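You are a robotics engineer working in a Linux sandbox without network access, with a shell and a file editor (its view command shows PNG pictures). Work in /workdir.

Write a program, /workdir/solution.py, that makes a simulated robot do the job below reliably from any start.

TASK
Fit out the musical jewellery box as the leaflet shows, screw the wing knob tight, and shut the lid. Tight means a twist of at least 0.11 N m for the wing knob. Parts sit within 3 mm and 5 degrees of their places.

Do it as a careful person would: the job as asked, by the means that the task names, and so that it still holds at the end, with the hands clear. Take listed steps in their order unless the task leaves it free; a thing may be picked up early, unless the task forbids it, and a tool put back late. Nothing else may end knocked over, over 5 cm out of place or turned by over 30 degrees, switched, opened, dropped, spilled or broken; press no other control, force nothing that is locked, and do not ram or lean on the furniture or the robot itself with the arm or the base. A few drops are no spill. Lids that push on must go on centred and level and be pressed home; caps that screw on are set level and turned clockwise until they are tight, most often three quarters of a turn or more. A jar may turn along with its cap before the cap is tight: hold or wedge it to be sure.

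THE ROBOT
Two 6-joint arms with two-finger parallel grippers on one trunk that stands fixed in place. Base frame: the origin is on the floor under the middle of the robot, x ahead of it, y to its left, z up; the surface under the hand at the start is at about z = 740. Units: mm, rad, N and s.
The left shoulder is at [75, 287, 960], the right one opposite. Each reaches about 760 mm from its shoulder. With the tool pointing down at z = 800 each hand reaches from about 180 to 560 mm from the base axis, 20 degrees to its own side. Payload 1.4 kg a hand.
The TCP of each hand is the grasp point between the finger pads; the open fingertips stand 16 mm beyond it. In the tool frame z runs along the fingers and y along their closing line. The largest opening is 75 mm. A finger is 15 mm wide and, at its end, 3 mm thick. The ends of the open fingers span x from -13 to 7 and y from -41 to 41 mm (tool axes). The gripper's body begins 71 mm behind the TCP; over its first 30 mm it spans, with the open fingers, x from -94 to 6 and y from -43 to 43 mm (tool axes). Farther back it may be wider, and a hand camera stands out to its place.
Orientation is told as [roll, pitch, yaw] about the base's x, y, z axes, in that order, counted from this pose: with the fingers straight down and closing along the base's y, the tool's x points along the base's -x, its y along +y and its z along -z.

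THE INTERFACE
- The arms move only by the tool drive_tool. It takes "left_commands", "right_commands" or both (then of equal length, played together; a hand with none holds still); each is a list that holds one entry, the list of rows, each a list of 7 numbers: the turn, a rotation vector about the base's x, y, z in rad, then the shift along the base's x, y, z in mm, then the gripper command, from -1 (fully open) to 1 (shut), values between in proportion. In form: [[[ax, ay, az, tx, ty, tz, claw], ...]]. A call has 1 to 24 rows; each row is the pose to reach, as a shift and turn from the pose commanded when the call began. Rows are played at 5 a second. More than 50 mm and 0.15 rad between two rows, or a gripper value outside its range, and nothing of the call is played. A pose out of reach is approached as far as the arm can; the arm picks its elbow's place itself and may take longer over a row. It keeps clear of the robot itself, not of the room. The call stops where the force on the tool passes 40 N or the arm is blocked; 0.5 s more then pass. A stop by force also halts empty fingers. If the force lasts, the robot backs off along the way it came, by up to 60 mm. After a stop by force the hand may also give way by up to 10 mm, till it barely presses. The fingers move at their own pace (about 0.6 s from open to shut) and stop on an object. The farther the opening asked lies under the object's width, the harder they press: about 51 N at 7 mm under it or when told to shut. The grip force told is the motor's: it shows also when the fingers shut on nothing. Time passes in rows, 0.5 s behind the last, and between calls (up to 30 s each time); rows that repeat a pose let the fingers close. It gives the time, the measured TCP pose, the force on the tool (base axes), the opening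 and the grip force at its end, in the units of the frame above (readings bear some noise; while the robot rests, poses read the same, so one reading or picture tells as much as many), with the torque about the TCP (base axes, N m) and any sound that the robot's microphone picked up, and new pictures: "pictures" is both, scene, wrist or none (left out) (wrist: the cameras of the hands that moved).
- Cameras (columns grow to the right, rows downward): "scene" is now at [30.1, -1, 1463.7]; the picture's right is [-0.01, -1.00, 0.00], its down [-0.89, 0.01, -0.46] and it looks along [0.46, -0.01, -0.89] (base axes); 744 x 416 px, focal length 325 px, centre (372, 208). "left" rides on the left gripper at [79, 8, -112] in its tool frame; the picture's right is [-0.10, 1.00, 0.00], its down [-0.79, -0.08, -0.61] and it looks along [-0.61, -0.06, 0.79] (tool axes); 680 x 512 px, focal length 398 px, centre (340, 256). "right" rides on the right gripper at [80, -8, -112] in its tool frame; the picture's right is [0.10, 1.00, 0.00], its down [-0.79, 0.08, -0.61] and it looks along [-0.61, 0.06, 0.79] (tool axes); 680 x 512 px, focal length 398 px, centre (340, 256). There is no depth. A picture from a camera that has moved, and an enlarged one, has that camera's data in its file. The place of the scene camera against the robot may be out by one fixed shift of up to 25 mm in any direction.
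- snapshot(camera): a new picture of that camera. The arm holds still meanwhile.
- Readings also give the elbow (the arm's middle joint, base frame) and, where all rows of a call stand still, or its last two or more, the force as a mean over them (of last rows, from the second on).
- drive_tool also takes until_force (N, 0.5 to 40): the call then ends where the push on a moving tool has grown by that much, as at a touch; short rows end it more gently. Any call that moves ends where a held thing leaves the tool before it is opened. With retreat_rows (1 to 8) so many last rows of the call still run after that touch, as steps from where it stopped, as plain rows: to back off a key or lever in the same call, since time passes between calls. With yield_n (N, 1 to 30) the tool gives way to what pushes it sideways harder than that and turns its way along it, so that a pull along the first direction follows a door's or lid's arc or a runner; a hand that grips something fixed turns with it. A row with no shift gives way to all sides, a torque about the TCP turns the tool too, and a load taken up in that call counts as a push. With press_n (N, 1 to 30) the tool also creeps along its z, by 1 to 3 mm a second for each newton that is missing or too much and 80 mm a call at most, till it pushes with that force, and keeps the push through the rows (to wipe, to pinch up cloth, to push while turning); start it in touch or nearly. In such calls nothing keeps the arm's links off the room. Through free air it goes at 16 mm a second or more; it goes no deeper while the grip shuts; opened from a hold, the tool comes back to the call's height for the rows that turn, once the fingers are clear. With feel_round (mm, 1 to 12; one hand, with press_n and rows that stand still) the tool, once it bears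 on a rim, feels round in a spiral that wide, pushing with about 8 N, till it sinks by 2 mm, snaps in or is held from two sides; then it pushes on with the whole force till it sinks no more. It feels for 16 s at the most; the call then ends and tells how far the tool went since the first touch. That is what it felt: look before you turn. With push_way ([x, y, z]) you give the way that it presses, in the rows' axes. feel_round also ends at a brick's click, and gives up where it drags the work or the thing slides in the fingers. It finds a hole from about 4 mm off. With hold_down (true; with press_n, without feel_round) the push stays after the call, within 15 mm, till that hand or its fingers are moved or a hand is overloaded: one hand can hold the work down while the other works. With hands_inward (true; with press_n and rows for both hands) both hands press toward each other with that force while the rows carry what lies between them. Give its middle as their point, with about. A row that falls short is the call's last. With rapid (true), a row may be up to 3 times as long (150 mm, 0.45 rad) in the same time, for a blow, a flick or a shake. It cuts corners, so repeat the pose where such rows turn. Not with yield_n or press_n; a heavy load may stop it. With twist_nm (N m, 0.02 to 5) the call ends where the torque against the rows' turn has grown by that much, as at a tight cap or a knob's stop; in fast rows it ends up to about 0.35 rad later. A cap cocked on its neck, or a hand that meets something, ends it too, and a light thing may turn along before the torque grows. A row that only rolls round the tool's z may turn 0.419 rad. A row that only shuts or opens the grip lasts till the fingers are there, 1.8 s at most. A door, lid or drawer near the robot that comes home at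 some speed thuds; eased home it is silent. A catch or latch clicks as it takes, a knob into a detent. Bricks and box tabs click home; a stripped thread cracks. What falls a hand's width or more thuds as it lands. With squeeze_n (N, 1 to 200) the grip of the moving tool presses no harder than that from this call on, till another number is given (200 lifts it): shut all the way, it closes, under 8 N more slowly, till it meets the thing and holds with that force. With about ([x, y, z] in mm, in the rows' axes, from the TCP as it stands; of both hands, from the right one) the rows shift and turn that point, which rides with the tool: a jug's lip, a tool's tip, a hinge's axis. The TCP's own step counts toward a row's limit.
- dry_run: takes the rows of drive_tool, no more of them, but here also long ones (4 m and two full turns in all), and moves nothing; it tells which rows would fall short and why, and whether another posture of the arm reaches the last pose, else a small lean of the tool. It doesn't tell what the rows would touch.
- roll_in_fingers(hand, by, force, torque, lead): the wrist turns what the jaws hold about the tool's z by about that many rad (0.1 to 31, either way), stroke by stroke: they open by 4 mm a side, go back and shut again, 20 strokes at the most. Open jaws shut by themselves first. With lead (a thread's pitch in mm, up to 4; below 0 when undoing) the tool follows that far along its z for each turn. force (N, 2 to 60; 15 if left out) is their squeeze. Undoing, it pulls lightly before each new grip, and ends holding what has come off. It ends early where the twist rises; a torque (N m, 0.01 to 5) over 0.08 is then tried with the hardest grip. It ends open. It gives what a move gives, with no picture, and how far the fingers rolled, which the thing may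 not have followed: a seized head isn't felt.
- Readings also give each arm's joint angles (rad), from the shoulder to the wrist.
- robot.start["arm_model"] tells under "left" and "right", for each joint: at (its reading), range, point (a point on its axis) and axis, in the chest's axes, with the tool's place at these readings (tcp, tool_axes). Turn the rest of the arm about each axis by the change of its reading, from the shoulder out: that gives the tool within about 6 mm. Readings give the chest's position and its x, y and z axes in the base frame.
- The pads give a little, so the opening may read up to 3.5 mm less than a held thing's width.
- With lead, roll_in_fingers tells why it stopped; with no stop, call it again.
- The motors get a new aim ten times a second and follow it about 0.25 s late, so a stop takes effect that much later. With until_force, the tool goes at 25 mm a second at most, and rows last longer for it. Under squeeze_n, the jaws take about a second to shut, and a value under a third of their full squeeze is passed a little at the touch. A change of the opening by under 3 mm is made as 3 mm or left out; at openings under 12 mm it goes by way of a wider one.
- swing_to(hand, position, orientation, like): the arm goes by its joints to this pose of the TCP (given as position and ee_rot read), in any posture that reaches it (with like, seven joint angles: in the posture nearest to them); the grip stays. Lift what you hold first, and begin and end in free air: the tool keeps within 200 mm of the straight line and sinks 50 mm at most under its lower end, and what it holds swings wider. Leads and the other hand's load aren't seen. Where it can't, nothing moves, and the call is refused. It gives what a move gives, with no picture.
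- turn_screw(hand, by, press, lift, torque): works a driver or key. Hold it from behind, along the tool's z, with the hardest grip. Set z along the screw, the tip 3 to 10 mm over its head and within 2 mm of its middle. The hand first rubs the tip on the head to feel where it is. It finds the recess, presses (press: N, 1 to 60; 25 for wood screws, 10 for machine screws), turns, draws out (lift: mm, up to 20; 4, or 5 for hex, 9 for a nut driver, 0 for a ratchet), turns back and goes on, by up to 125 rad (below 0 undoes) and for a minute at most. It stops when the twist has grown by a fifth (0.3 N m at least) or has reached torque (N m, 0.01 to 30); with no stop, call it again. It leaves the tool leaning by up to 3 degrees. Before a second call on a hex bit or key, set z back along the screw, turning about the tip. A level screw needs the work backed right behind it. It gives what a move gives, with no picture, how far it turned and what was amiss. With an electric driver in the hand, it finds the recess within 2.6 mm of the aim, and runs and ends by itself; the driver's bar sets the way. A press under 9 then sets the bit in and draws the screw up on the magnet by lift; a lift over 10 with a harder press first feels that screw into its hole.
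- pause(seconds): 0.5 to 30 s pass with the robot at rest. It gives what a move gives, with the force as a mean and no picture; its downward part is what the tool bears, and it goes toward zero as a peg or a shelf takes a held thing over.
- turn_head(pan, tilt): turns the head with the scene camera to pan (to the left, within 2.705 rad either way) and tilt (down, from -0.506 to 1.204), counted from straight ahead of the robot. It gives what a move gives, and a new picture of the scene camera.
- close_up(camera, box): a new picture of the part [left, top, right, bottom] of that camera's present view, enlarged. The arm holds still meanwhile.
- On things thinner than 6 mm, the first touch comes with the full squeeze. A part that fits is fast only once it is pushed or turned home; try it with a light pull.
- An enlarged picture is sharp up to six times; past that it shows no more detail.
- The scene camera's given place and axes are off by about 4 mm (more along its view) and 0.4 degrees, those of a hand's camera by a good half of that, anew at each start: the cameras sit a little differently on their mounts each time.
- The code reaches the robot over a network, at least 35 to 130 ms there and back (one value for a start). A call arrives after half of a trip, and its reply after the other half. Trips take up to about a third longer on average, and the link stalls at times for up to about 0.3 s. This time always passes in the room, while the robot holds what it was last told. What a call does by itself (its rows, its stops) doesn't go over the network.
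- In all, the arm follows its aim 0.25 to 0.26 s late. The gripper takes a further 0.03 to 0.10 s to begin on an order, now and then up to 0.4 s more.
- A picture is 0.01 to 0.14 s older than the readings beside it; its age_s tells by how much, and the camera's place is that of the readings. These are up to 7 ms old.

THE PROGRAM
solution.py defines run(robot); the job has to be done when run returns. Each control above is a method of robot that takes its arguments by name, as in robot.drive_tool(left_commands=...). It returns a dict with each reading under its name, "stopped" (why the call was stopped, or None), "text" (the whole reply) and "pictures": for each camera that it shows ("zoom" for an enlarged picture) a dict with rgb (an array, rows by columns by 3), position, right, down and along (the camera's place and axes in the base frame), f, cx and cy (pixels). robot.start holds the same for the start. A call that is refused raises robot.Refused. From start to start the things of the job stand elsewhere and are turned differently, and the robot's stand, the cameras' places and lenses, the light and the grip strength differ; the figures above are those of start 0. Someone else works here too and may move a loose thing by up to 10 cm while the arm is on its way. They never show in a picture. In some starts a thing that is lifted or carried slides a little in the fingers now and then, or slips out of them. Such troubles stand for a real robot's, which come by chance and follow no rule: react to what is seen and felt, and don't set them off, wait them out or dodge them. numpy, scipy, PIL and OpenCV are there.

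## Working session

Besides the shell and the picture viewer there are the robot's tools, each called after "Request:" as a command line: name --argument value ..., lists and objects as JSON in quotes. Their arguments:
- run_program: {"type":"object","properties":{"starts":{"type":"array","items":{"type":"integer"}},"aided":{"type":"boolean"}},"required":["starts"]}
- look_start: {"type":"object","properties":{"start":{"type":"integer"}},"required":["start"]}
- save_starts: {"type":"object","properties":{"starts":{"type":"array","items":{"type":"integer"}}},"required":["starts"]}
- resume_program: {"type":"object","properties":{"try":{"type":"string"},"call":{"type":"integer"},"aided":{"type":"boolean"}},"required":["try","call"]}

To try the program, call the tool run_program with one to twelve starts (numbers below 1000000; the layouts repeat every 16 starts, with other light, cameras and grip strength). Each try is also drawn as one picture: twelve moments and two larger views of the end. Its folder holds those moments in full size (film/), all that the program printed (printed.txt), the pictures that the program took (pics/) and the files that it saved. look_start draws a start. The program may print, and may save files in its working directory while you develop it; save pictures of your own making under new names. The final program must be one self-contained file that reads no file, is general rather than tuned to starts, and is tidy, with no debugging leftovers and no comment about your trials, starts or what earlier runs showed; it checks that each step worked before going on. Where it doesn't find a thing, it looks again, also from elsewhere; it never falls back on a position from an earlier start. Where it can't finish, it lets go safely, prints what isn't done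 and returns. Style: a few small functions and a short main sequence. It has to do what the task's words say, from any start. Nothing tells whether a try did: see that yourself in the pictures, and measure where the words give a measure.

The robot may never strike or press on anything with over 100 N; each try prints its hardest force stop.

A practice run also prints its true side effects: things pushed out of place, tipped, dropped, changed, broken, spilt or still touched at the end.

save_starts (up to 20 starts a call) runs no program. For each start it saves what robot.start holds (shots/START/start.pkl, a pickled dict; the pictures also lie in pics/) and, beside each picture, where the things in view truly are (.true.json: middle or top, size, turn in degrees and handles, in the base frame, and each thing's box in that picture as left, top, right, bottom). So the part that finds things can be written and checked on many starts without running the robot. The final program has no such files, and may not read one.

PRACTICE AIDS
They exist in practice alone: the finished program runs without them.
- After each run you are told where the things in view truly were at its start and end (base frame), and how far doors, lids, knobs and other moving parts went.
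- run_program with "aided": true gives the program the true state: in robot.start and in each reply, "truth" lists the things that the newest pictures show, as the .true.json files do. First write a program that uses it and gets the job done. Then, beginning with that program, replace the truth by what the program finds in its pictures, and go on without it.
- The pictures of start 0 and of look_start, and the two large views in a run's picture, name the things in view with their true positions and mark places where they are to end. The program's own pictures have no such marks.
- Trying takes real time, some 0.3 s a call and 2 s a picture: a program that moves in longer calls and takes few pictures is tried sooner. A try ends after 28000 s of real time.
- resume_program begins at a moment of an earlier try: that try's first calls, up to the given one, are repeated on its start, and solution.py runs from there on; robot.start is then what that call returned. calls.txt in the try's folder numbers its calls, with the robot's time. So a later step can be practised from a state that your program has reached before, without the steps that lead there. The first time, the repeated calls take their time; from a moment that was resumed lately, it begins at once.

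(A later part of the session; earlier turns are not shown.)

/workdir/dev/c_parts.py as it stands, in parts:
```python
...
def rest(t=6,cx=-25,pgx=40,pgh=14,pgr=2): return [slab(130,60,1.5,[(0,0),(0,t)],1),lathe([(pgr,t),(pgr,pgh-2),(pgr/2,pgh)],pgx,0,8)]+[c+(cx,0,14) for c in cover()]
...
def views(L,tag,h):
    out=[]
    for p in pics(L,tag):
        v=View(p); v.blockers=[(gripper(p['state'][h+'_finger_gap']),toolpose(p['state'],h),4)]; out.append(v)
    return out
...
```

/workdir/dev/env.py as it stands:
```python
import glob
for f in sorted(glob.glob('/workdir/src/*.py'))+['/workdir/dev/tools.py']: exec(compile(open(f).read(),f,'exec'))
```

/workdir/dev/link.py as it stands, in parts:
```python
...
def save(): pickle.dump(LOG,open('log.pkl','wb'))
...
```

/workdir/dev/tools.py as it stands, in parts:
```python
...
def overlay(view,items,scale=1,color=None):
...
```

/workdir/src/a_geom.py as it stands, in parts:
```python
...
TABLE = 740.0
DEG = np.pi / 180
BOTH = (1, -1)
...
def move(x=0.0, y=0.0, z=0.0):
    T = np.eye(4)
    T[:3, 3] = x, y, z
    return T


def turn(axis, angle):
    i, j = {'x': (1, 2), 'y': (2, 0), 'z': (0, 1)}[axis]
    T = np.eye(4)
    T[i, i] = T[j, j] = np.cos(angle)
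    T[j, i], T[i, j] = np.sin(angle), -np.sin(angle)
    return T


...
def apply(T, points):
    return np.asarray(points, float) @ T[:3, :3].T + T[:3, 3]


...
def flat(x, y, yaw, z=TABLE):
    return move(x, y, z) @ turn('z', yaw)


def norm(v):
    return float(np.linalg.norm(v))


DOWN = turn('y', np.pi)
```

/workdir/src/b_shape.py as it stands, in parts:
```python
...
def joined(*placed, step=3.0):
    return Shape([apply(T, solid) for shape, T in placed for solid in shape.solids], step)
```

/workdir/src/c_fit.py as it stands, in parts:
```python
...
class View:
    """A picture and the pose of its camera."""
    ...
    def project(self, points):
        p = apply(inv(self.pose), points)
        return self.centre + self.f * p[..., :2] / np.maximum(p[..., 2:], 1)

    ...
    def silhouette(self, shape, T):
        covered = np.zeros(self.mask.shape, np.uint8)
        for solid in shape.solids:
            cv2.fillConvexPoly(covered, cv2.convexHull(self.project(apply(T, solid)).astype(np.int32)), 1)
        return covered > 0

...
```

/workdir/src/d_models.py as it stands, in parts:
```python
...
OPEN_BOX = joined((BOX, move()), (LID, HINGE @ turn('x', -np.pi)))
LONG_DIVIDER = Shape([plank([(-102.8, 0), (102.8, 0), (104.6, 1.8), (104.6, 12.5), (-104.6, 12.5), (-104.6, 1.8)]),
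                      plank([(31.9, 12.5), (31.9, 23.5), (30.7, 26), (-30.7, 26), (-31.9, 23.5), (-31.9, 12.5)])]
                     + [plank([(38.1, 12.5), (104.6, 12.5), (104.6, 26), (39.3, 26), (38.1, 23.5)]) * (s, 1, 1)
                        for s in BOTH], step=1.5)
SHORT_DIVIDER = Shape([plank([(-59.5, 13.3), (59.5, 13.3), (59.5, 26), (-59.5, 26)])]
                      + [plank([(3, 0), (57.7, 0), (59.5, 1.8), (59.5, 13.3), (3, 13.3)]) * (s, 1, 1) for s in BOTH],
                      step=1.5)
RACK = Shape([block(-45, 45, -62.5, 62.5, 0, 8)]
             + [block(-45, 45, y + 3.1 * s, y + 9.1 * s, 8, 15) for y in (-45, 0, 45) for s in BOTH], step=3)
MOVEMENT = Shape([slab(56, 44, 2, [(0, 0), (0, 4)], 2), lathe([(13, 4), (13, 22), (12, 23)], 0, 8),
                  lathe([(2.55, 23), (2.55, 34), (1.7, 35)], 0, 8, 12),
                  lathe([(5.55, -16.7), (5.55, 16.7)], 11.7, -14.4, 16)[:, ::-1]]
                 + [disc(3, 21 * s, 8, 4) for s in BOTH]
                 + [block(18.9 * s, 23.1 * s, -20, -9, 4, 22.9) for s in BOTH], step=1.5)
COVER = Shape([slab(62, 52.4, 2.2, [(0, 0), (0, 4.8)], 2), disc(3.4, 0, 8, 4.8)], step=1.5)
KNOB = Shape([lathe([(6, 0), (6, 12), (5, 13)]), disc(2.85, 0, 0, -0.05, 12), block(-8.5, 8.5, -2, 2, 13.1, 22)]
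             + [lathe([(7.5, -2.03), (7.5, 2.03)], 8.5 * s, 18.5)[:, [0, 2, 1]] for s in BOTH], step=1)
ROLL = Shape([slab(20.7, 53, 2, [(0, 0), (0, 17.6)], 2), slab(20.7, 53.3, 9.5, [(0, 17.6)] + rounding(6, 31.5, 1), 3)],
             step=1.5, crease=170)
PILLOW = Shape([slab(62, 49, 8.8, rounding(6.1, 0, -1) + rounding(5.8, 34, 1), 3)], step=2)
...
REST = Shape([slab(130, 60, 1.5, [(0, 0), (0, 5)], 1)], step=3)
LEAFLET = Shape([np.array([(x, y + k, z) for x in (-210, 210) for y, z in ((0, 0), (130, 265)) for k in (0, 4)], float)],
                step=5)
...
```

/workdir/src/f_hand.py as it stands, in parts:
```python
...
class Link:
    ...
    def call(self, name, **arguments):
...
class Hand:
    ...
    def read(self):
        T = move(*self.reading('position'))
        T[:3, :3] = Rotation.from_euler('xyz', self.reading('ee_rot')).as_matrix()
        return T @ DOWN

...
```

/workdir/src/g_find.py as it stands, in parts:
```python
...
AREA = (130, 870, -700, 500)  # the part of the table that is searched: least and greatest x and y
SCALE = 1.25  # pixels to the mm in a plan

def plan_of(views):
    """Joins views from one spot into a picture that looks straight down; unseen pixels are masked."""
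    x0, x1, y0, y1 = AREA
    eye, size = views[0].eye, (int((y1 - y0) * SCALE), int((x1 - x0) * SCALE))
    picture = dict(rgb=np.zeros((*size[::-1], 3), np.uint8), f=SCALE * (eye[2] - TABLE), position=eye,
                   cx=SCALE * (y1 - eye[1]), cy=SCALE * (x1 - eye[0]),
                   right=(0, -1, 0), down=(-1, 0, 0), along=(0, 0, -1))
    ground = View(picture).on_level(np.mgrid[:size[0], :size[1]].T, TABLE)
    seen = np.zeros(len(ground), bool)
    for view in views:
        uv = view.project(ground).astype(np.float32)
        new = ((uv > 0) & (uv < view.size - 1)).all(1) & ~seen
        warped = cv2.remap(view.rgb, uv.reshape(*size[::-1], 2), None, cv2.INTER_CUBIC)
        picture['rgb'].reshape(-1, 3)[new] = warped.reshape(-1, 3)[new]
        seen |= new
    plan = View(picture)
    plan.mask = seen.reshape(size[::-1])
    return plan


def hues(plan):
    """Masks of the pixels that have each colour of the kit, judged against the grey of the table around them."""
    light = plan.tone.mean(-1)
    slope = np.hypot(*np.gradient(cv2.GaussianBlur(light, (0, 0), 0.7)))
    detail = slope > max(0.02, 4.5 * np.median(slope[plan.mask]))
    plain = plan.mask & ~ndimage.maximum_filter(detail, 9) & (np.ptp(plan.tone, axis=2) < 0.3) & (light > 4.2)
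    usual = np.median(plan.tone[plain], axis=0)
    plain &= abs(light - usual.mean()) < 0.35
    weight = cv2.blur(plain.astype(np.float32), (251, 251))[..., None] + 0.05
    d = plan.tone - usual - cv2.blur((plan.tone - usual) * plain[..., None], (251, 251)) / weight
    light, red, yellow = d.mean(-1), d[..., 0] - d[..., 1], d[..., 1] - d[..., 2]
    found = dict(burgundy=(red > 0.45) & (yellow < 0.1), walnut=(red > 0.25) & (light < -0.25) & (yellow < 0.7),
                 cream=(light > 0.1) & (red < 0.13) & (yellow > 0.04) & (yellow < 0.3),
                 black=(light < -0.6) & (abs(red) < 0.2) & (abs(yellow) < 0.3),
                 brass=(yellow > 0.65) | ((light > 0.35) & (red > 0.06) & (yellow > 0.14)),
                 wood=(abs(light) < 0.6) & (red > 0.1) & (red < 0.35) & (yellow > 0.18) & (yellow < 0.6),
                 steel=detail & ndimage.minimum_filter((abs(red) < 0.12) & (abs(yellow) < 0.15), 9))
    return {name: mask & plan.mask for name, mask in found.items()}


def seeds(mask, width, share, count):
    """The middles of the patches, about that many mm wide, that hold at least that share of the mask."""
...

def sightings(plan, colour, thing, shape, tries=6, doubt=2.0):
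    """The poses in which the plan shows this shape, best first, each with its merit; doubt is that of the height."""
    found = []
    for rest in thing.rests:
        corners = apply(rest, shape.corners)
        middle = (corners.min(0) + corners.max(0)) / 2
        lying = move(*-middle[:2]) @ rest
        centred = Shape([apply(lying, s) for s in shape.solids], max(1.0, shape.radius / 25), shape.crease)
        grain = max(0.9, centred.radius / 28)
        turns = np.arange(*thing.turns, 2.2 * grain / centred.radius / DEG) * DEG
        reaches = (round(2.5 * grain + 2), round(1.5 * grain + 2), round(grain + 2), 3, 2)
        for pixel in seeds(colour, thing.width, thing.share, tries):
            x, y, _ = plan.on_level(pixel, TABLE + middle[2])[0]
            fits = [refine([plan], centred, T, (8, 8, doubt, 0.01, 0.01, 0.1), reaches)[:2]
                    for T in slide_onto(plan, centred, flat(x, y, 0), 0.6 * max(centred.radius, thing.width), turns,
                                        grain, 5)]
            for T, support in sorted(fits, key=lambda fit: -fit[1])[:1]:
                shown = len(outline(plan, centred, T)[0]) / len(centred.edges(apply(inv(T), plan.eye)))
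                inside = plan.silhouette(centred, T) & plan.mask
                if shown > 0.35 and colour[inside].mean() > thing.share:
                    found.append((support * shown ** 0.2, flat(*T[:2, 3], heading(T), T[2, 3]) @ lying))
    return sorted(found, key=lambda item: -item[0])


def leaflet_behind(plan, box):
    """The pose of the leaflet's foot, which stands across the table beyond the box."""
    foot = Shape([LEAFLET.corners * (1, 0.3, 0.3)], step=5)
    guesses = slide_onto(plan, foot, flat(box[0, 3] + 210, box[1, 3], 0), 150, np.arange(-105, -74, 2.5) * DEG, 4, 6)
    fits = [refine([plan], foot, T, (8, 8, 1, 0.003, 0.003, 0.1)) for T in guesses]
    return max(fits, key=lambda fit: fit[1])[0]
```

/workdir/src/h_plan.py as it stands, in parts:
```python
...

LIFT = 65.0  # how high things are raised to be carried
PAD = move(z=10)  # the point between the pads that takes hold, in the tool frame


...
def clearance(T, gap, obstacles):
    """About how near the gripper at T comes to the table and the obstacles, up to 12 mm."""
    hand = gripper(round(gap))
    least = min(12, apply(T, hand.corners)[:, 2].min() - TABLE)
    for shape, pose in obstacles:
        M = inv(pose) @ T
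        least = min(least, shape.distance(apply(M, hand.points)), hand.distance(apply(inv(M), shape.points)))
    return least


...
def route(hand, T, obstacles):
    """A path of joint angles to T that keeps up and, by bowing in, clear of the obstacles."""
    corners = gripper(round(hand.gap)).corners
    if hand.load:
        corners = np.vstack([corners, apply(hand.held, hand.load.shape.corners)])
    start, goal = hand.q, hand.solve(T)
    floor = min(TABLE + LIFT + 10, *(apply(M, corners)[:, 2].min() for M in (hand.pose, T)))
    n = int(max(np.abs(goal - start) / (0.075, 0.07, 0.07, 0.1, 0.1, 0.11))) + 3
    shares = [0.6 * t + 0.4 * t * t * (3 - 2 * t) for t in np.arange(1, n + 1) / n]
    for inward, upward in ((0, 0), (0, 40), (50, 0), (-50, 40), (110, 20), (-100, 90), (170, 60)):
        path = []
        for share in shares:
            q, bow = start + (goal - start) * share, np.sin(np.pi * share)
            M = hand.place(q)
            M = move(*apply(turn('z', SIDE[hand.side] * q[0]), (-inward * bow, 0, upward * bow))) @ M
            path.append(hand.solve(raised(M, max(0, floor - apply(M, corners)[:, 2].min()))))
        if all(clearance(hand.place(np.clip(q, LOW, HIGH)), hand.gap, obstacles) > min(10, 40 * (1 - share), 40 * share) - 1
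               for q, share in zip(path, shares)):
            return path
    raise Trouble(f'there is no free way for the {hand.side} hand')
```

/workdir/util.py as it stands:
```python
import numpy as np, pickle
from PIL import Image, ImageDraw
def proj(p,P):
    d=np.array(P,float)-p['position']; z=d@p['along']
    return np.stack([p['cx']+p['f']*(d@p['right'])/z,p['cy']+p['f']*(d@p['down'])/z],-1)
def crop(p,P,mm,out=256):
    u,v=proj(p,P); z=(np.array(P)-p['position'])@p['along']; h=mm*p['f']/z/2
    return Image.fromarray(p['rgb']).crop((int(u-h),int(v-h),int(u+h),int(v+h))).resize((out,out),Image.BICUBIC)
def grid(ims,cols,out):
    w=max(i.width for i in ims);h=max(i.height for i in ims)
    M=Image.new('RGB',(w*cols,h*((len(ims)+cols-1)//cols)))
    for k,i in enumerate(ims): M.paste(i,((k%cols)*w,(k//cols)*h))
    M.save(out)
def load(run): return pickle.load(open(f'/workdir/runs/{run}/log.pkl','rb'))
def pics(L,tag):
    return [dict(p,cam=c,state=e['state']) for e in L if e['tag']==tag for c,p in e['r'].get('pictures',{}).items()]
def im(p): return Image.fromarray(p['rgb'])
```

```bash
cd /workdir; cat dev/tools.py; cat dev/layouts.py; python3 -c "
import pickle
A=pickle.load(open('dev/layouts.pkl','rb'))
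for t in A[0]: print(t)
"; ls runs | tail -50 | tr '\n' ' '; ls runs/018_start7 runs/018_start7/pics
```

```text
import sys,glob,pickle,os,time
sys.path.insert(0,'/workdir')
from PIL import Image, ImageDraw
from util import grid,load,pics
def overlay(view,items,scale=1,color=None):
    img=cv2.resize(view.rgb,None,fx=scale,fy=scale,interpolation=cv2.INTER_CUBIC).copy()
    for shape,T in items:
        _,_,uv,nm=outline(view,shape,T)
        if not len(uv): continue
        off,w=match_edges(view,uv,nm,2)
        for p,o,ww in zip(uv,off,w):
            c=color or ((0,255,0) if ww>0.2 and abs(o)<1 else (255,0,255))
            cv2.circle(img,tuple(np.round(((p+.5)*scale-.5)*16).astype(int).tolist()),12,c,-1,cv2.LINE_AA,4)
    return Image.fromarray(img)
def toolpose(st,h):
    T=move(*st[h+'_position']); T[:3,:3]=Rotation.from_euler('xyz',st[h+'_ee_rot']).as_matrix(); return T@DOWN
def calibrate(build,par,free,groups,rounds=(4,3,3,2,2),step=2.0,crease=35,spread=(50,50,50,.2,.2,.2)):
    """groups: list of [views,T]; refines the named dimensions together with the poses"""
    from scipy.optimize import least_squares
    par=dict(par)
    for reach in rounds:
        S=Shape(build(**par),step,crease); obs=[]
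        for g in groups:
            if len(g)==2: g+=[g[1].copy(),spread]
            g[1]=refine(g[0],S,g[1],g[3],(reach,reach),prior=g[2])[0]
            o=[]
            for v in g[0]:
                idx,_,uv,nm=outline(v,S,g[1])
                if not len(uv): continue
                off,w=match_edges(v,uv,nm,reach); o.append((v,idx,uv+nm*off[:,None],nm,np.sqrt(w)))
            obs.append(o)
        def res(x):
            C=np.vstack(build(**{**par,**dict(zip(free,x))})); P=C[S.ends[:,0]]*(1-S.share)+C[S.ends[:,1]]*S.share
            out=[(x[:len(free)]-x0[:len(free)])*0.5]
            for k,(g,o) in enumerate(zip(groups,obs)):
                d=x[len(free)+6*k:][:6]; T=nudge(g[1],d); out.append(np.repeat(between(g[2],T)/np.array(g[3])/10,100))
                out+=[((v.project(apply(T,P[idx]))-q)*nm).sum(1)*w for v,idx,q,nm,w in o]
            return np.concatenate(out)
        x0=np.r_[[par[f] for f in free],np.zeros(6*len(groups))]
        s=least_squares(res,x0,loss='cauchy',f_scale=0.25*reach,max_nfev=8,x_scale='jac')
        par.update(zip(free,s.x))
        for k,g in enumerate(groups): g[1]=nudge(g[1],s.x[len(free)+6*k:][:6])
    print({k:round(float(v),2) for k,v in par.items()},'rms',np.median(np.abs(s.fun)).round(2))
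    return par
np.set_printoptions(suppress=True,linewidth=200,precision=2)
def dd(d): return np.r_[d[:3],d[3:]/DEG].round(2)
import json,glob,pickle
def layout(s):
    out={}
    src=[json.load(open(f))['things'] for f in glob.glob(f'/workdir/shots/{s}/pics/*.true.json')]
    t=pickle.load(open(f'/workdir/d0/log{s}.pkl','rb'))
    for r in t:
        if 'truth' in r: src.append(r['truth']['things'] if isinstance(r['truth'],dict) else r['truth'])
    for l in src:
        for t in l:
            if 'size' in t: out[(t['name'],*t['centre'])]=t
    return list(out.values())
if __name__=='__main__':
    import numpy as np,cv2
    from PIL import Image
    im=np.full((4*290,4*480,3),255,np.uint8); ALL={}
    for s in range(16):
        o=np.array([240+480*(s%4),300+290*(s//4)]); P=lambda x,y:(o+np.array([-y,-x])/3).astype(int)
        for y in (300,-300): cv2.circle(im,tuple(P(60,y).tolist()),int(490/3),(225,225,225))
        ALL[s]=layout(s)
        for t in ALL[s]:
            a=np.radians(t['yaw']); R=np.array([[np.cos(a),-np.sin(a)],[np.sin(a),np.cos(a)]]); w,h=t['size'][0]/2,t['size'][1]/2
            col={'ring roll':(200,0,0),'watch pillow':(0,160,0),'earring pad':(0,0,0),'music movement':(230,150,0),'wing knob':(255,0,255),'leaflet':(0,0,255)}.get(t['name'],(120,120,120))
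            if abs(t['centre'][1])>700 or t['centre'][0]>900: continue
            for dy in ((0,134) if t['name']=='jewellery box' else (0,)):
                cv2.polylines(im,[np.array([P(*(R@(x,y+dy)+t['centre'][:2])) for x,y in ((-w,-h),(w,-h),(w,h),(-w,h))])],True,col,1,cv2.LINE_AA)
        cv2.putText(im,str(s),tuple(P(100,0).tolist()),0,.7,(0,0,0))
        print(s,len(ALL[s]),[(t['centre'],t['yaw'],t['size']) for t in ALL[s] if t['name']=='leaflet'])
    Image.fromarray(im).save('/tmp/a.png'); pickle.dump(ALL,open('/workdir/dev/layouts.pkl','wb'))
{'name': 'jewellery box', 'centre': [440.0, -55.0, 757.0], 'size': [224.0, 134.0, 34.0], 'yaw': -90.0, 'tilt': 0, 'foot_top_z': [740.0, 774.0]}
{'name': 'long divider', 'centre': [332.0, 202.0, 761.0], 'size': [209.0, 5.0, 26.0], 'yaw': 15.0, 'tilt': 0, 'foot_top_z': [748.0, 774.0]}
{'name': 'short divider', 'centre': [344.0, 158.0, 761.0], 'size': [119.0, 5.0, 26.0], 'yaw': 15.0, 'tilt': 0, 'foot_top_z': [748.0, 774.0]}
{'name': 'short divider', 'centre': [355.0, 115.0, 761.0], 'size': [119.0, 5.0, 26.0], 'yaw': 15.0, 'tilt': 0, 'foot_top_z': [748.0, 774.0]}
{'name': 'music movement', 'centre': [434.0, -292.0, 757.0], 'size': [56.0, 44.0, 35.0], 'yaw': 152.0, 'tilt': 0, 'foot_top_z': [740.0, 775.0]}
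{'name': 'movement cover', 'centre': [355.0, 349.0, 756.0], 'size': [62.0, 52.0, 5.0], 'yaw': -22.0, 'tilt': 0, 'foot_top_z': [754.0, 759.0]}
{'name': 'ring roll', 'centre': [604.0, -331.0, 757.0], 'size': [21.0, 53.0, 33.0], 'yaw': -26.0, 'tilt': 0, 'foot_top_z': [740.0, 773.0]}
{'name': 'ring roll', 'centre': [295.0, -402.0, 757.0], 'size': [21.0, 53.0, 33.0], 'yaw': -42.0, 'tilt': 0, 'foot_top_z': [740.0, 773.0]}
{'name': 'ring roll', 'centre': [615.0, -398.0, 757.0], 'size': [21.0, 53.0, 33.0], 'yaw': -105.0, 'tilt': 0, 'foot_top_z': [740.0, 773.0]}
{'name': 'watch pillow', 'centre': [287.0, -101.0, 757.0], 'size': [62.0, 49.0, 35.0], 'yaw': -46.0, 'tilt': 0, 'foot_top_z': [740.0, 775.0]}
{'name': 'watch pillow', 'centre': [425.0, -212.0, 757.0], 'size': [62.0, 49.0, 35.0], 'yaw': 14.0, 'tilt': 0, 'foot_top_z': [740.0, 775.0]}
{'name': 'earring pad', 'centre': [579.0, -244.0, 755.0], 'size': [62.0, 52.0, 30.0], 'yaw': -44.0, 'tilt': 0, 'foot_top_z': [740.0, 770.0]}
{'name': 'divider rack', 'centre': [344.0, 158.0, 748.0], 'size': [125.0, 90.0, 16.0], 'yaw': -75.0, 'tilt': 0, 'foot_top_z': [740.0, 756.0], 'box': [336, 69, 482, 198]}
{'name': 'parts rest', 'centre': [378.0, 339.0, 747.0], 'size': [130.0, 60.0, 14.0], 'yaw': -22.0, 'tilt': 0, 'foot_top_z': [740.0, 754.0]}
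{'name': 'wing knob', 'centre': [509.0, 225.0, 746.0], 'size': [31.0, 12.0, 26.0], 'yaw': 23.0, 'tilt': 108, 'foot_top_z': [736.0, 755.0]}
{'name': 'card drawer', 'centre': [388.0, 504.0, 755.0], 'size': [56.0, 105.0, 30.0], 'yaw': -87.0, 'tilt': 0, 'foot_top_z': [740.0, 770.0]}
{'name': 'card drawer', 'centre': [388.0, 615.0, 755.0], 'size': [56.0, 105.0, 30.0], 'yaw': -94.0, 'tilt': 0, 'foot_top_z': [740.0, 770.0]}
002_start1 003_start0 004_start0 004_start1 004_start2 004_start3 004_start4 004_start5 004_start6 004_start7 005_start10 005_start11 005_start12 005_start13 005_start14 005_start15 005_start8 005_start9 006_start0 007_start0 008_start0 008_start16 009_start1 010_start1 011_start0 012_start100 012_start101 012_start102 012_start103 012_start104 012_start105 012_start106 012_start107 013_start0 014_start1 014_start13 015_start13 015_start26 016_start1 016_start9 017_start15 017_start7 018_start15 018_start7 runs/018_start7:
calls.txt
film
film.png
log.pkl
pics
printed.txt
solution.py

runs/018_start7/pics:
000_left.json
000_left.png
000_right.json
000_right.png
000_scene.json
000_scene.png
007_left.json
007_left.png
008_left.json
008_left.png
015_right.json
015_right.png
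016_right.json
016_right.png
023_left.json
023_left.png
030_right.json
030_right.png
033_scene.json
033_scene.png
035_scene.json
035_scene.png
037_scene.json
037_scene.png
038_left.json
038_left.png
039_right.json
039_right.png
041_scene.json
041_scene.png
043_scene.json
043_scene.png
045_scene.json
045_scene.png
047_scene.json
047_scene.png
049_scene.json
049_scene.png
051_scene.json
051_scene.png
053_scene.json
053_scene.png
055_scene.json
055_scene.png
061_scene.json
061_scene.png
068_scene.json
068_scene.png
070_scene.json
070_scene.png
072_scene.json
072_scene.png
```

View /workdir/runs/018_start7/film.png

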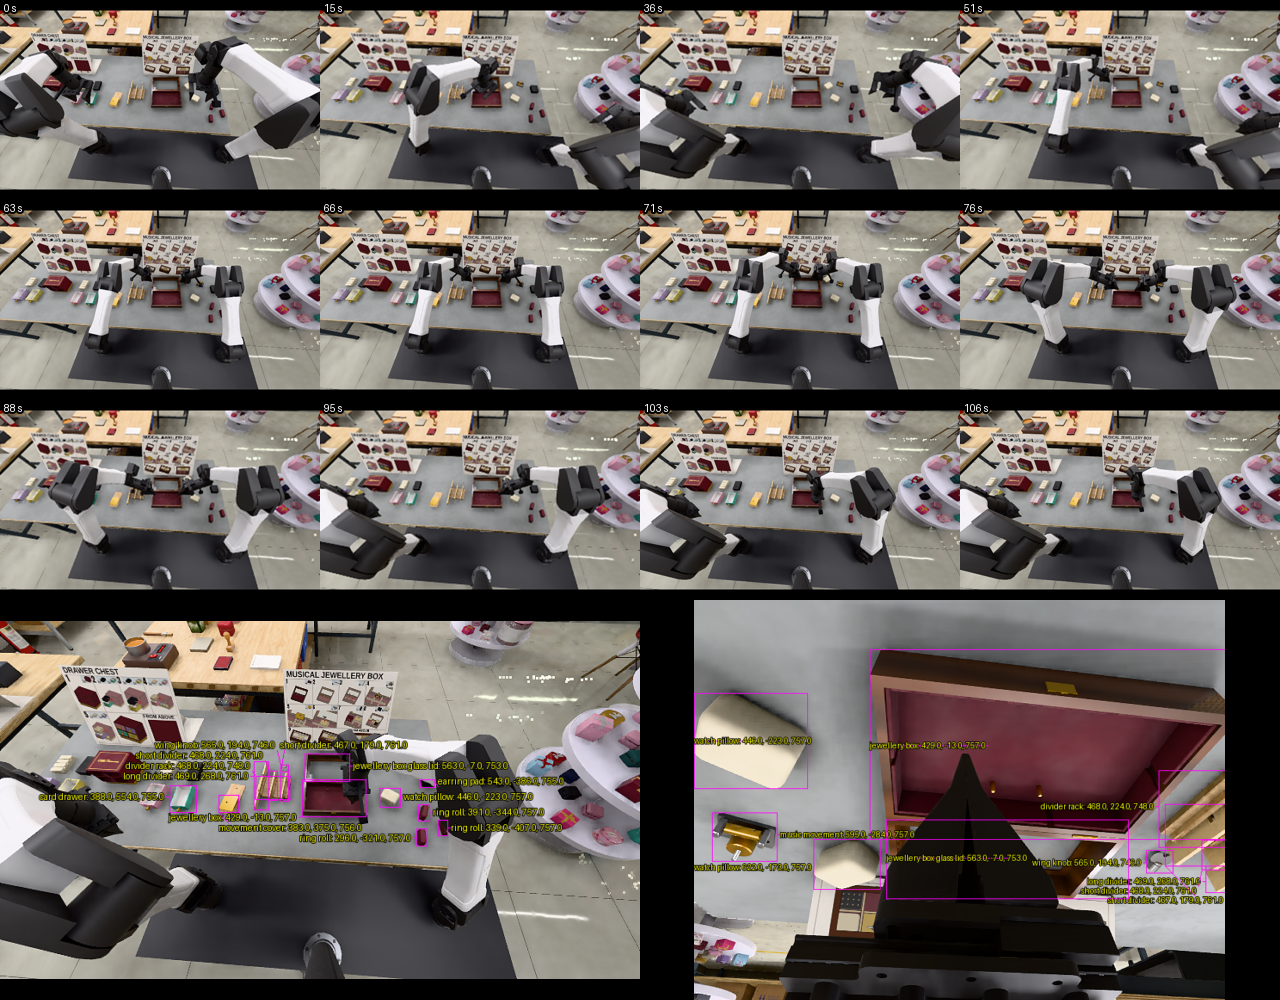

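```bash
cd /workdir; cat util.py; python3 -c "
from PIL import Image
a=Image.open('runs/018_start7/pics/038_left.png');b=Image.open('runs/018_start7/pics/039_right.png')
im=Image.new('RGB',(1360,512));im.paste(a,(0,0));im.paste(b,(680,0));im.save('/tmp/a.png')"; cat runs/018_start7/printed.txt | cut -c1-260
```

```text
import numpy as np, pickle
from PIL import Image, ImageDraw
def proj(p,P):
    d=np.array(P,float)-p['position']; z=d@p['along']
    return np.stack([p['cx']+p['f']*(d@p['right'])/z,p['cy']+p['f']*(d@p['down'])/z],-1)
def crop(p,P,mm,out=256):
    u,v=proj(p,P); z=(np.array(P)-p['position'])@p['along']; h=mm*p['f']/z/2
    return Image.fromarray(p['rgb']).crop((int(u-h),int(v-h),int(u+h),int(v+h))).resize((out,out),Image.BICUBIC)
def grid(ims,cols,out):
    w=max(i.width for i in ims);h=max(i.height for i in ims)
    M=Image.new('RGB',(w*cols,h*((len(ims)+cols-1)//cols)))
    for k,i in enumerate(ims): M.paste(i,((k%cols)*w,(k//cols)*h))
    M.save(out)
def load(run): return pickle.load(open(f'/workdir/runs/{run}/log.pkl','rb'))
def pics(L,tag):
    return [dict(p,cam=c,state=e['state']) for e in L if e['tag']==tag for c,p in e['r'].get('pictures',{}).items()]
def im(p): return Image.fromarray(p['rgb'])
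box [-2.6  7.8 -2.6  0.2  1.7  4.6] 0.73 1.5s
box [ 2.9 -5.5 -2.6 -2.2 -0.6 -0.2] 0.75 1.5s
box [-0.9 -1.8 -2.1  0.2  0.3 -0.1] 0.64 1.3s
box [ 0.5  2.6 -0.9 -0.  -0.  -0.2] 0.62 1.2s
180 [[-3.2, 0.2, 1.6], [-7.0, -0.4, 2.8]] [array([-130.89,  -90.04,   16.73]), array([131.21, -90.45,  14.01])] None [180.0] [([430.0, -10.0, 757.0], -86.0, 0)]
180 [[1.7, 1.0, -0.6], [1.0, -1.3, 0.2]] [array([-116.16,  -94.77,   11.86]), array([117.06, -91.19,  13.12])] None [180.0] [([430.0, -10.0, 757.0], -86.0, 0)]
180 [[0.6, 14.0, 1.3], [-4.1, -15.2, 0.5]] [array([-110.84,  -85.64,   15.96]), array([110.44, -90.16,  12.31])] None [180.0] [([430.0, -10.0, 757.0], -86.0, 0)]
175.5 [[-1.3, 13.9, -0.7], [-1.1, -13.5, -1.4]] [array([-110.9 ,  -89.9 ,   14.47]), array([110.75, -90.73,  15.49])] None [180.0] [([430.0, -10.0, 757.0], -86.0, 0)]
171.0 [[2.5, 13.6, -1.6], [-1.2, -13.5, -1.3]] [array([-110.96,  -89.1 ,   20.32]), array([110.68, -90.42,  17.77])] None [180.0] [([430.0, -10.0, 757.0], -86.0, 0)]
162.0 [[0.2, -1.0, -1.8], [-0.6, 1.0, -2.0]] [array([-32.33, -64.42, -15.9 ]), array([ 21.74, -65.7 , -16.79])] None [180.0] [([429.0, -13.0, 757.0], -87.0, 0)]
135.0 [[7.5, 0.2, -1.2], [6.1, 1.0, -1.0]] [array([-37.95, -90.35, -17.58]), array([ 27.36, -82.18, -22.32])] None [180.0] [([429.0, -13.0, 757.0], -87.0, 0)]
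90.0 [[5.2, 0.3, -0.5], [4.7, 1.5, -0.1]] [array([ -48.14, -118.32,   -3.96]), array([  38.9 , -113.76,  -10.99])] None [180.0] [([429.0, -13.0, 757.0], -87.0, 0)]
45.0 [[4.9, 0.1, -0.8], [3.6, 1.0, -0.8]] [array([ -56.76, -122.9 ,   28.4 ]), array([  51.23, -121.83,   19.77])] None [180.0] [([429.0, -13.0, 757.0], -87.0, 0)]
0.0 [[1.5, 0.9, 1.6], [0.1, 0.2, 0.9]] [array([-61.32, -98.21,  55.75]), array([  56.94, -102.14,   47.65])] None [180.0] [([429.0, -13.0, 757.0], -87.0, 0)]
0 [[1.5, 0.2, 0.0], [-1.8, 0.7, -0.2]] [array([-55.85, -97.2 ,  59.86]), array([  51.44, -104.74,   50.82])] None [180.0] [([429.0, -13.0, 757.0], -87.0, 0)]
0 [[0.0, -0.6, -1.5], [-0.5, 0.4, -2.4]] [array([-77.5 , -99.71, 100.85]), array([  71.13, -101.78,   99.63])] None [180.0] [([429.0, -13.0, 757.0], -87.0, 0)]
0 [1.0, -0.4, 1.6] [ 0.3 -0.6  0.7  0.  -0.  -0.3] None [180.0]
5 [0.6, 0.1, 2.2] [-3.1 -2.8 -7.6 -0.6  0.9 -0.1] None [180.0]
12 [0.5, 0.5, 0.6] [ -6.5  -5.5 -11.7  -1.2   1.7  -0.2] None [180.0]
```

View /tmp/a.png

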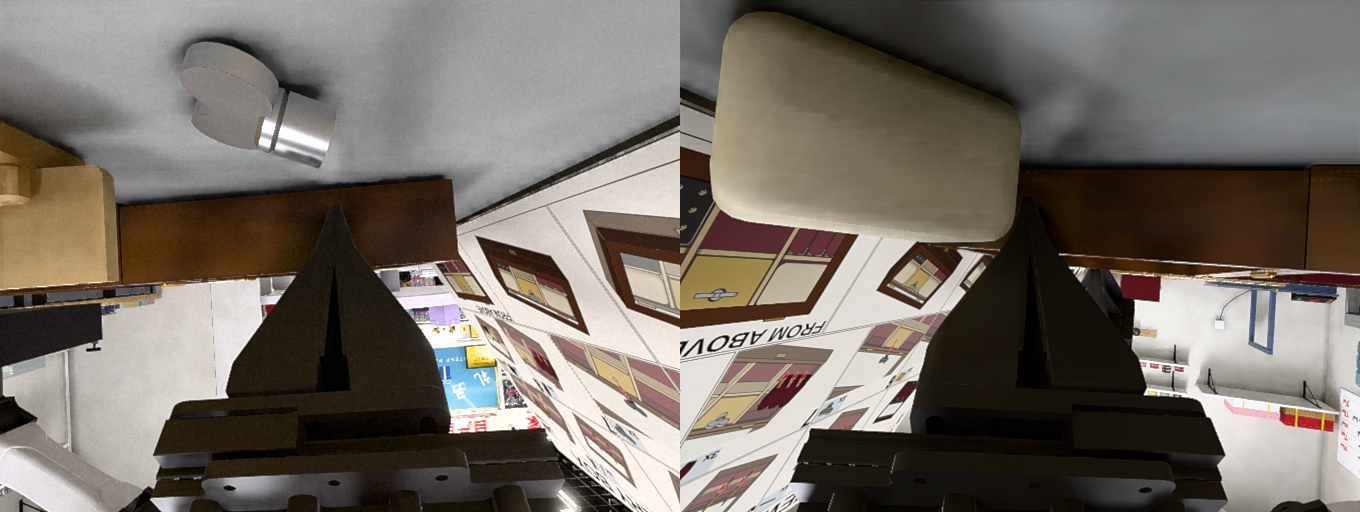

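```bash
cd /workdir; mkdir -p old; mv src/k_lid.py old/; 
cat > src/e_kit.py <<'EOF'


# ---------------------------------------------------------------- the job

def pinch(x, y, z, across, width, approach=move()):
    """Fingertips that come down to a point of a thing and close across its x or y on that width."""
    return move(x, y, z) @ approach @ turn('z', np.pi / 2 * (across == 'x')) @ DOWN, width


@dataclass(frozen=True, eq=False)
class Kind:
    """How a sort of thing looks and how it is handled."""
    name: str
    shape: Shape
    colour: str
    patch: float  # the width of its patch of that colour
    share: float  # of its silhouette that has the colour, at least
    pinches: tuple = ()
    squeeze: float = 50
    entry: float = 0  # the height over its seat at which it first meets the box
    drop: float = 0  # the greatest height over its seat at which it may be let go
    twofold: bool = False  # whether it looks the same after half a turn
    rests: tuple = (move(),)  # the ways in which it lies at the start


@dataclass(eq=False)
class Thing:
    kind: Kind
    pose: np.ndarray = None  # None while it isn't known
    seat: np.ndarray = None  # its pose in the box, once it is there
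    holder: 'Thing' = None
    slot: np.ndarray = None  # its pose on the holder
    fallen: bool = False


JEWEL_BOX = Kind('box', OPEN_BOX, 'walnut', 200, 0.3)
DIVIDER_RACK = Kind('rack', RACK, 'wood', 110, 0.35)
PARTS_REST = Kind('rest', REST, 'wood', 60, 0.2, twofold=True)
LONG = Kind('long divider', LONG_DIVIDER, 'wood', 40, 0.4, (pinch(0, 0, 12, 'y', 5.1),), entry=26, twofold=True)
SHORT = Kind('short divider', SHORT_DIVIDER, 'wood', 40, 0.4, tuple(pinch(27 * s, 0, 12, 'y', 5.1) for s in BOTH),
             entry=26, twofold=True)
WORKS = Kind('movement', MOVEMENT, 'brass', 35, 0.12, (pinch(0, 8, 10, 'x', 26),), entry=26)
PLATE = Kind('cover', COVER, 'brass', 50, 0.4, (pinch(0, 0, 1, 'x', 62),), 25, 12, 4, rests=(move(z=14),))
WING_KNOB = Kind('wing knob', KNOB, 'steel', 25, 0.1,
                 (pinch(0, 0, 14, 'y', 4), pinch(0, -5, 5, 'x', 12, turn('x', -108 * DEG))), 30, 7,
                 twofold=True, rests=(move(z=9.9) @ turn('x', 108 * DEG),))
RING_ROLL = Kind('ring roll', ROLL, 'burgundy', 30, 0.4, (pinch(0, 0, 17, 'y', 53), pinch(0, 0, 12, 'x', 20.7)),
                 12, 26, 15, True)
CUSHION = Kind('pillow', PILLOW, 'cream', 50, 0.25, (pinch(0, 0, 19, 'y', 49), pinch(0, 0, 19, 'x', 62)), 12, 26, 14, True)
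EARRING_PAD = Kind('earring pad', PAD, 'black', 55, 0.5, (pinch(0, 0, 19, 'y', 51.8), pinch(0, 0, 19, 'x', 62)),
                   12, 26, 14, True)

STUD = move(0, 37.5, 40)
STEPS = [(LONG, move(0, 0, 5)), *((SHORT, flat(35 * s, 0, np.pi / 2, 5)) for s in BOTH), (WORKS, move(0, 29.5, 5)),
         (PLATE, move(0, 29.5, 28)), (WING_KNOB, move(0, 37.5, 32.8)),
         *((RING_ROLL, move(x, -29.7, 5)) for x in (-91.4, -48.2, -69.8)), (EARRING_PAD, move(69.8, -29.7, 5)),
         *((CUSHION, move(69.8 * s, 29.7, 5)) for s in (-1, 1))]
EOF
python3 - <<'EOF'
import re
p='/workdir/src/g_find.py'; s=open(p).read()
s=s.replace("def sightings(plan, colour, thing, shape, tries=6, doubt=2.0):","def sightings(plan, colour, kind, shape, rests, doubt=2.0):")
s=s.replace("for rest in thing.rests:","for rest in rests:")
s=s.replace("np.arange(*thing.turns, 2.2","np.arange(0, 180 if kind.twofold and rest[2, 2] > 0.9 else 360, 2.2")
s=s.replace("seeds(colour, thing.width, thing.share, tries)","seeds(colour, kind.patch, kind.share, 6)").replace("thing.width","kind.patch").replace("thing.share","kind.share")
s=s.replace("steel=detail &","bare=plain, steel=detail &")
open(p,'w').write(s)
p='/workdir/src/h_plan.py'; s=open(p).read()
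s=s.replace("PAD = move(z=10)  # the point between the pads that takes hold, in the tool frame\n","").replace("LIFT = 65.0","LIFT = 70.0")
s=s.replace("hand.load.shape.corners","hand.load.kind.shape.corners")
s=s.replace("apply(T, hand.corners)[:, 2].min() - TABLE)","apply(T, hand.corners)[:, 2].min() - TABLE + 2)")
open(p,'w').write(s)
EOF
python3 -c "
import pickle,numpy as np
A=pickle.load(open('dev/layouts.pkl','rb'))
for s in range(16):
    print(s,[(t['name'][:5],*t['centre'][:2],t['yaw']) for t in A[s] if t['name'] in('wing knob','leaflet','music movement','movement cover','long divider')])
"; python3 -c "
import sys; sys.path.insert(0,'/workdir')
from util import *
L=load('012_start100'); print([(e['name'],e['tag']) for e in L][:20]); print(L[0]['r'].keys())
"; ls runs | head -20
```

```text
0 [('long ', 332.0, 202.0, 15.0), ('music', 434.0, -292.0, 152.0), ('movem', 355.0, 349.0, -22.0), ('wing ', 509.0, 225.0, 23.0)]
1 [('long ', 308.0, 95.0, 4.0), ('music', 377.0, -442.0, 125.0), ('movem', 295.0, 251.0, 24.0), ('wing ', 515.0, 143.0, -45.0)]
2 [('long ', 414.0, 207.0, 13.0), ('music', 305.0, -213.0, 91.0), ('movem', 362.0, 321.0, 17.0), ('leafl', 734.0, -55.0, -90.0), ('wing ', 573.0, 260.0, -16.0)]
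3 [('long ', 472.0, 79.0, 3.0), ('music', 436.0, -489.0, 10.0), ('movem', 418.0, 152.0, 1.0), ('wing ', 323.0, 96.0, -159.0)]
4 [('long ', 572.0, 331.0, -4.0), ('music', 503.0, -305.0, -170.0), ('movem', 533.0, 409.0, -4.0), ('wing ', 339.0, 199.0, -142.0)]
5 [('long ', 279.0, 104.0, -24.0), ('music', 203.0, -537.0, -107.0), ('movem', 227.0, 229.0, -2.0), ('wing ', 419.0, 143.0, -164.0)]
6 [('long ', 353.0, 208.0, -13.0), ('music', 305.0, -313.0, 11.0), ('movem', 510.0, 317.0, 24.0), ('wing ', 427.0, 368.0, -83.0)]
7 [('long ', 468.0, 270.0, 0.0), ('music', 595.0, -284.0, -109.0), ('movem', 383.0, 375.0, -7.0), ('wing ', 565.0, 194.0, -104.0)]
8 [('long ', 348.0, 232.0, -7.0), ('music', 205.0, -253.0, 28.0), ('movem', 289.0, 324.0, 6.0), ('wing ', 197.0, 132.0, 12.0)]
9 [('long ', 436.0, 115.0, -8.0), ('music', 486.0, -312.0, -30.0), ('movem', 368.0, 257.0, -21.0), ('wing ', 505.0, 180.0, -67.0)]
10 [('long ', 285.0, 227.0, -1.0), ('music', 226.0, -424.0, 99.0), ('movem', 409.0, 320.0, 7.0), ('wing ', 229.0, 392.0, 61.0)]
11 [('long ', 566.0, 255.0, -9.0), ('music', 321.0, -312.0, -119.0), ('movem', 528.0, 367.0, -25.0), ('wing ', 335.0, 162.0, -39.0)]
12 [('long ', 463.0, 117.0, 14.0), ('music', 321.0, -269.0, -96.0), ('movem', 389.0, 207.0, 16.0), ('wing ', 564.0, 293.0, 170.0)]
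13 [('long ', 292.0, 110.0, 10.0), ('music', 216.0, -541.0, 65.0), ('movem', 316.0, 247.0, 5.0), ('wing ', 470.0, 222.0, -11.0)]
14 [('long ', 428.0, 180.0, 7.0), ('music', 312.0, -295.0, 110.0), ('movem', 441.0, 261.0, 8.0), ('wing ', 292.0, 269.0, -67.0)]
15 [('long ', 472.0, 171.0, 13.0), ('music', 542.0, -379.0, 46.0), ('movem', 498.0, 258.0, -2.0), ('wing ', 459.0, 352.0, -170.0)]
[('drive_tool', None), ('drive_tool', None), ('turn_head', None), ('close_up', 'tile'), ('close_up', 'tile'), ('close_up', 'tile'), ('close_up', 'tile'), ('close_up', 'tile'), ('close_up', 'tile'), ('close_up', 'tile'), ('close_up', 'tile'), ('close_up', 'tile'), ('snapshot', 'park_left'), ('drive_tool', None), ('drive_tool', None), ('pause', None), ('snapshot', 'box_left'), ('drive_tool', None), ('pause', None), ('snapshot', 'box_left')]
dict_keys(['stopped', 'text', 'time', 'left_position', 'left_ee_rot', 'left_contact_force', 'left_torque', 'left_finger_gap', 'left_finger_force', 'left_joint angles', 'left_elbow', 'right_position', 'right_ee_rot', 'right_contact_force', 'right_torque', 'right_finger_gap', 'right_finger_force', 'right_joint angles', 'right_elbow', "left joints allow a turn about the tool's z of", 'chest position', 'chest axes', 'head pan, tilt', 'truth', 'pictures'])
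002_start1
003_start0
004_start0
004_start1
004_start2
004_start3
004_start4
004_start5
004_start6
004_start7
005_start10
005_start11
005_start12
005_start13
005_start14
005_start15
005_start8
005_start9
006_start0
007_start0
```

```bash
cd /workdir; 
python3 - <<'EOF'
p='/workdir/src/g_find.py'; s=open(p).read()
s+='''

def scene_views(link):
    """Enlarged views from the head that tile the table."""
    whole = View(link.call('turn_head', pan=0, tilt=1.0)['pictures']['scene'])
    uv = whole.project(np.array([(x, y, TABLE) for x in (AREA[0] + 40, AREA[1]) for y in AREA[2:]]))
    low, high = np.maximum(uv.min(0), 0), np.minimum(uv.max(0), whole.size)
    counts = np.ceil((high - low) / (whole.size * whole.f / 1200 - 2)).astype(int)
    cell = ((high - low) / counts / whole.size).max() * whole.size + 2
    corners = product(*(np.linspace(a, b, n) for a, b, n in zip(low, high - cell, counts)))
    return [View(link.call('close_up', camera='scene', box=[*corner, *(corner + cell)])['pictures']['zoom'])
            for corner in corners]


def scene_plan(views, rise):
    """The plan of the table from the head's views, raised by that much, without the robot's dark stand."""
    plan = plan_of(views, rise)
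    dark = (plan.tone[:, int(150 * SCALE):int(850 * SCALE)].mean(-1) < 4.3).mean(1) > 0.8
    dark[:int((AREA[1] - 270) * SCALE)] = False
    if dark.any():
        plan.mask[dark.argmax() - 3:, :int((AREA[3] + 510) * SCALE)] = False
    return plan


def ways_to_lie(shape):
    """The poses of a shape on each face of its convex hull that it can come to rest on."""
    hull, rests = ConvexHull(shape.corners), []
    faces, numbers = np.unique(hull.equations.round(3), axis=0, return_inverse=True)
    a, b, c = shape.corners[hull.simplices].swapaxes(0, 1)
    areas = np.bincount(numbers, np.linalg.norm(np.cross(b - a, c - a), axis=1))
    for face in faces[areas > 0.3 * areas.max()]:
        rests.append(move(z=-face[3]))
        rests[-1][:3, :3] = Rotation.align_vectors([0, 0, -1], face[:3])[0].as_matrix()
    return rests


def find(plan, things):
    """Gives a pose to each thing without one that the plan shows; holders come before what lies on them."""
    colours, taken = hues(plan), np.zeros(plan.mask.shape, bool)
    for thing in sorted(things, key=lambda thing: thing.pose is None):
        kind = thing.kind
        if thing.pose is None and thing.holder and thing.holder.pose is not None:
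            thing.pose = thing.holder.pose @ thing.slot
        if thing.pose is None and kind is LEAFLET_KIND and things[0].pose is not None:
            thing.pose = leaflet_behind(plan, things[0].pose)
        if thing.pose is None and not thing.holder and kind.colour:
            shape = joined((kind.shape, move()), *((t.kind.shape, t.slot) for t in things if t.holder is thing), step=9) \\
                if any(t.holder is thing for t in things) else kind.shape
            rests = [*kind.rests, *(ways_to_lie(shape) if thing.fallen else [])]
            for merit, T in sightings(plan, colours[kind.colour] & ~taken, kind, shape, rests)[:1]:
                thing.pose = T if merit > 0.47 else None
        if thing.pose is not None and kind is not PARTS_REST:
            taken |= ndimage.maximum_filter(plan.silhouette(kind.shape, thing.pose), 5 if kind.colour == 'wood' else 11)
    return colours['bare']
'''
s=s.replace("def plan_of(views):","def plan_of(views, rise=0.0):")
s=s.replace("eye, size = views[0].eye,","eye, size = views[0].eye + (0, 0, rise),")
s=s.replace("uv = view.project(ground)","uv = view.project(ground - (0, 0, rise))")
open(p,'w').write(s)
p='/workdir/src/e_kit.py'; s=open(p).read()
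s=s.replace("DIVIDER_RACK =","LEAFLET_KIND = Kind('leaflet', LEAFLET, '', 0, 0)\nDIVIDER_RACK =")
s+='''

def kit():
    """The things on the table, the box first."""
    rack = Thing(DIVIDER_RACK)
    return [Thing(JEWEL_BOX), Thing(LEAFLET_KIND), rack,
            *(Thing(kind, holder=rack, slot=move(0, y, 8.05)) for kind, y in ((LONG, 45), (SHORT, 0), (SHORT, -45))),
            *map(Thing, (PARTS_REST, PLATE, WORKS, CUSHION, CUSHION, EARRING_PAD, *[RING_ROLL] * 3, WING_KNOB))]
'''
open(p,'w').write(s)
EOF
cat > /tmp/f.py <<'EOF'
exec(open('/workdir/dev/env.py').read())
ALL=pickle.load(open('dev/layouts.pkl','rb'))
NM={'box':'jewellery box','rack':'divider rack','rest':'parts rest','movement':'music movement','cover':'movement cover','pillow':'watch pillow'}
for s in map(int,sys.argv[1:]):
    L=load(f'012_start{s}'); t0=time.time(); V=[View(p) for p in pics(L,'tile')]
    P=scene_plan(V,0); T=sightings(P,hues(P)['walnut'],JEWEL_BOX,OPEN_BOX,JEWEL_BOX.rests,20)[0][1]; P=scene_plan(V,740-T[2,3])
    K=kit(); find(P,K); out=[]
    for t in K:
        n=NM.get(t.kind.name,t.kind.name); tr=[x for x in ALL[s%16] if x['name']==n]
        if t.pose is None: out.append(n+' MISSING'); continue
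        c=apply(t.pose,(t.kind.shape.corners.min(0)+t.kind.shape.corners.max(0))/2*(t.kind is not JEWEL_BOX))
        if tr and n!='leaflet':
            e=min((c[:2]-x['centre'][:2] for x in tr),key=norm)
            if n=='jewellery box': e0=e
            if norm(e-e0)>5: out.append('%s %s'%(n,(e-e0).round()))
    print(s,e0,out,'%.0fs'%(time.time()-t0))
    P.rgb=P.rgb.copy(); P.mask[:]=True; overlay(P,[(t.kind.shape,t.pose) for t in K if t.pose is not None]).resize((640,395)).save(f'/tmp/f{s}.png')
EOF
export OMP_NUM_THREADS=1; python3 /tmp/f.py 100 101 102 103 & python3 /tmp/f.py 104 105 106 107; wait; python3 -c "
import sys; sys.path.insert(0,'/workdir')
from util import *
grid([Image.open(f'/tmp/f{s}.png') for s in (100,102,104,106)],2,'/tmp/a.png')"
```

```text
100 [16.97  8.95] ['earring pad [ 5. -3.]'] 7s
101 [9.25 9.16] ['earring pad [ 5. -2.]'] 8s
102 [-5.31  7.73] [] 8s
103 [-5.4 12.5] ['earring pad [ 5. -1.]', 'ring roll [ 4. -3.]', 'wing knob MISSING'] 7s
104 [ 4.99 -6.31] [] 9s
105 [ 4.98 -4.49] [] 8s
106 [1.47 4.09] ['earring pad [ 4. -3.]'] 10s
107 [4.08 5.37] [] 7s
```

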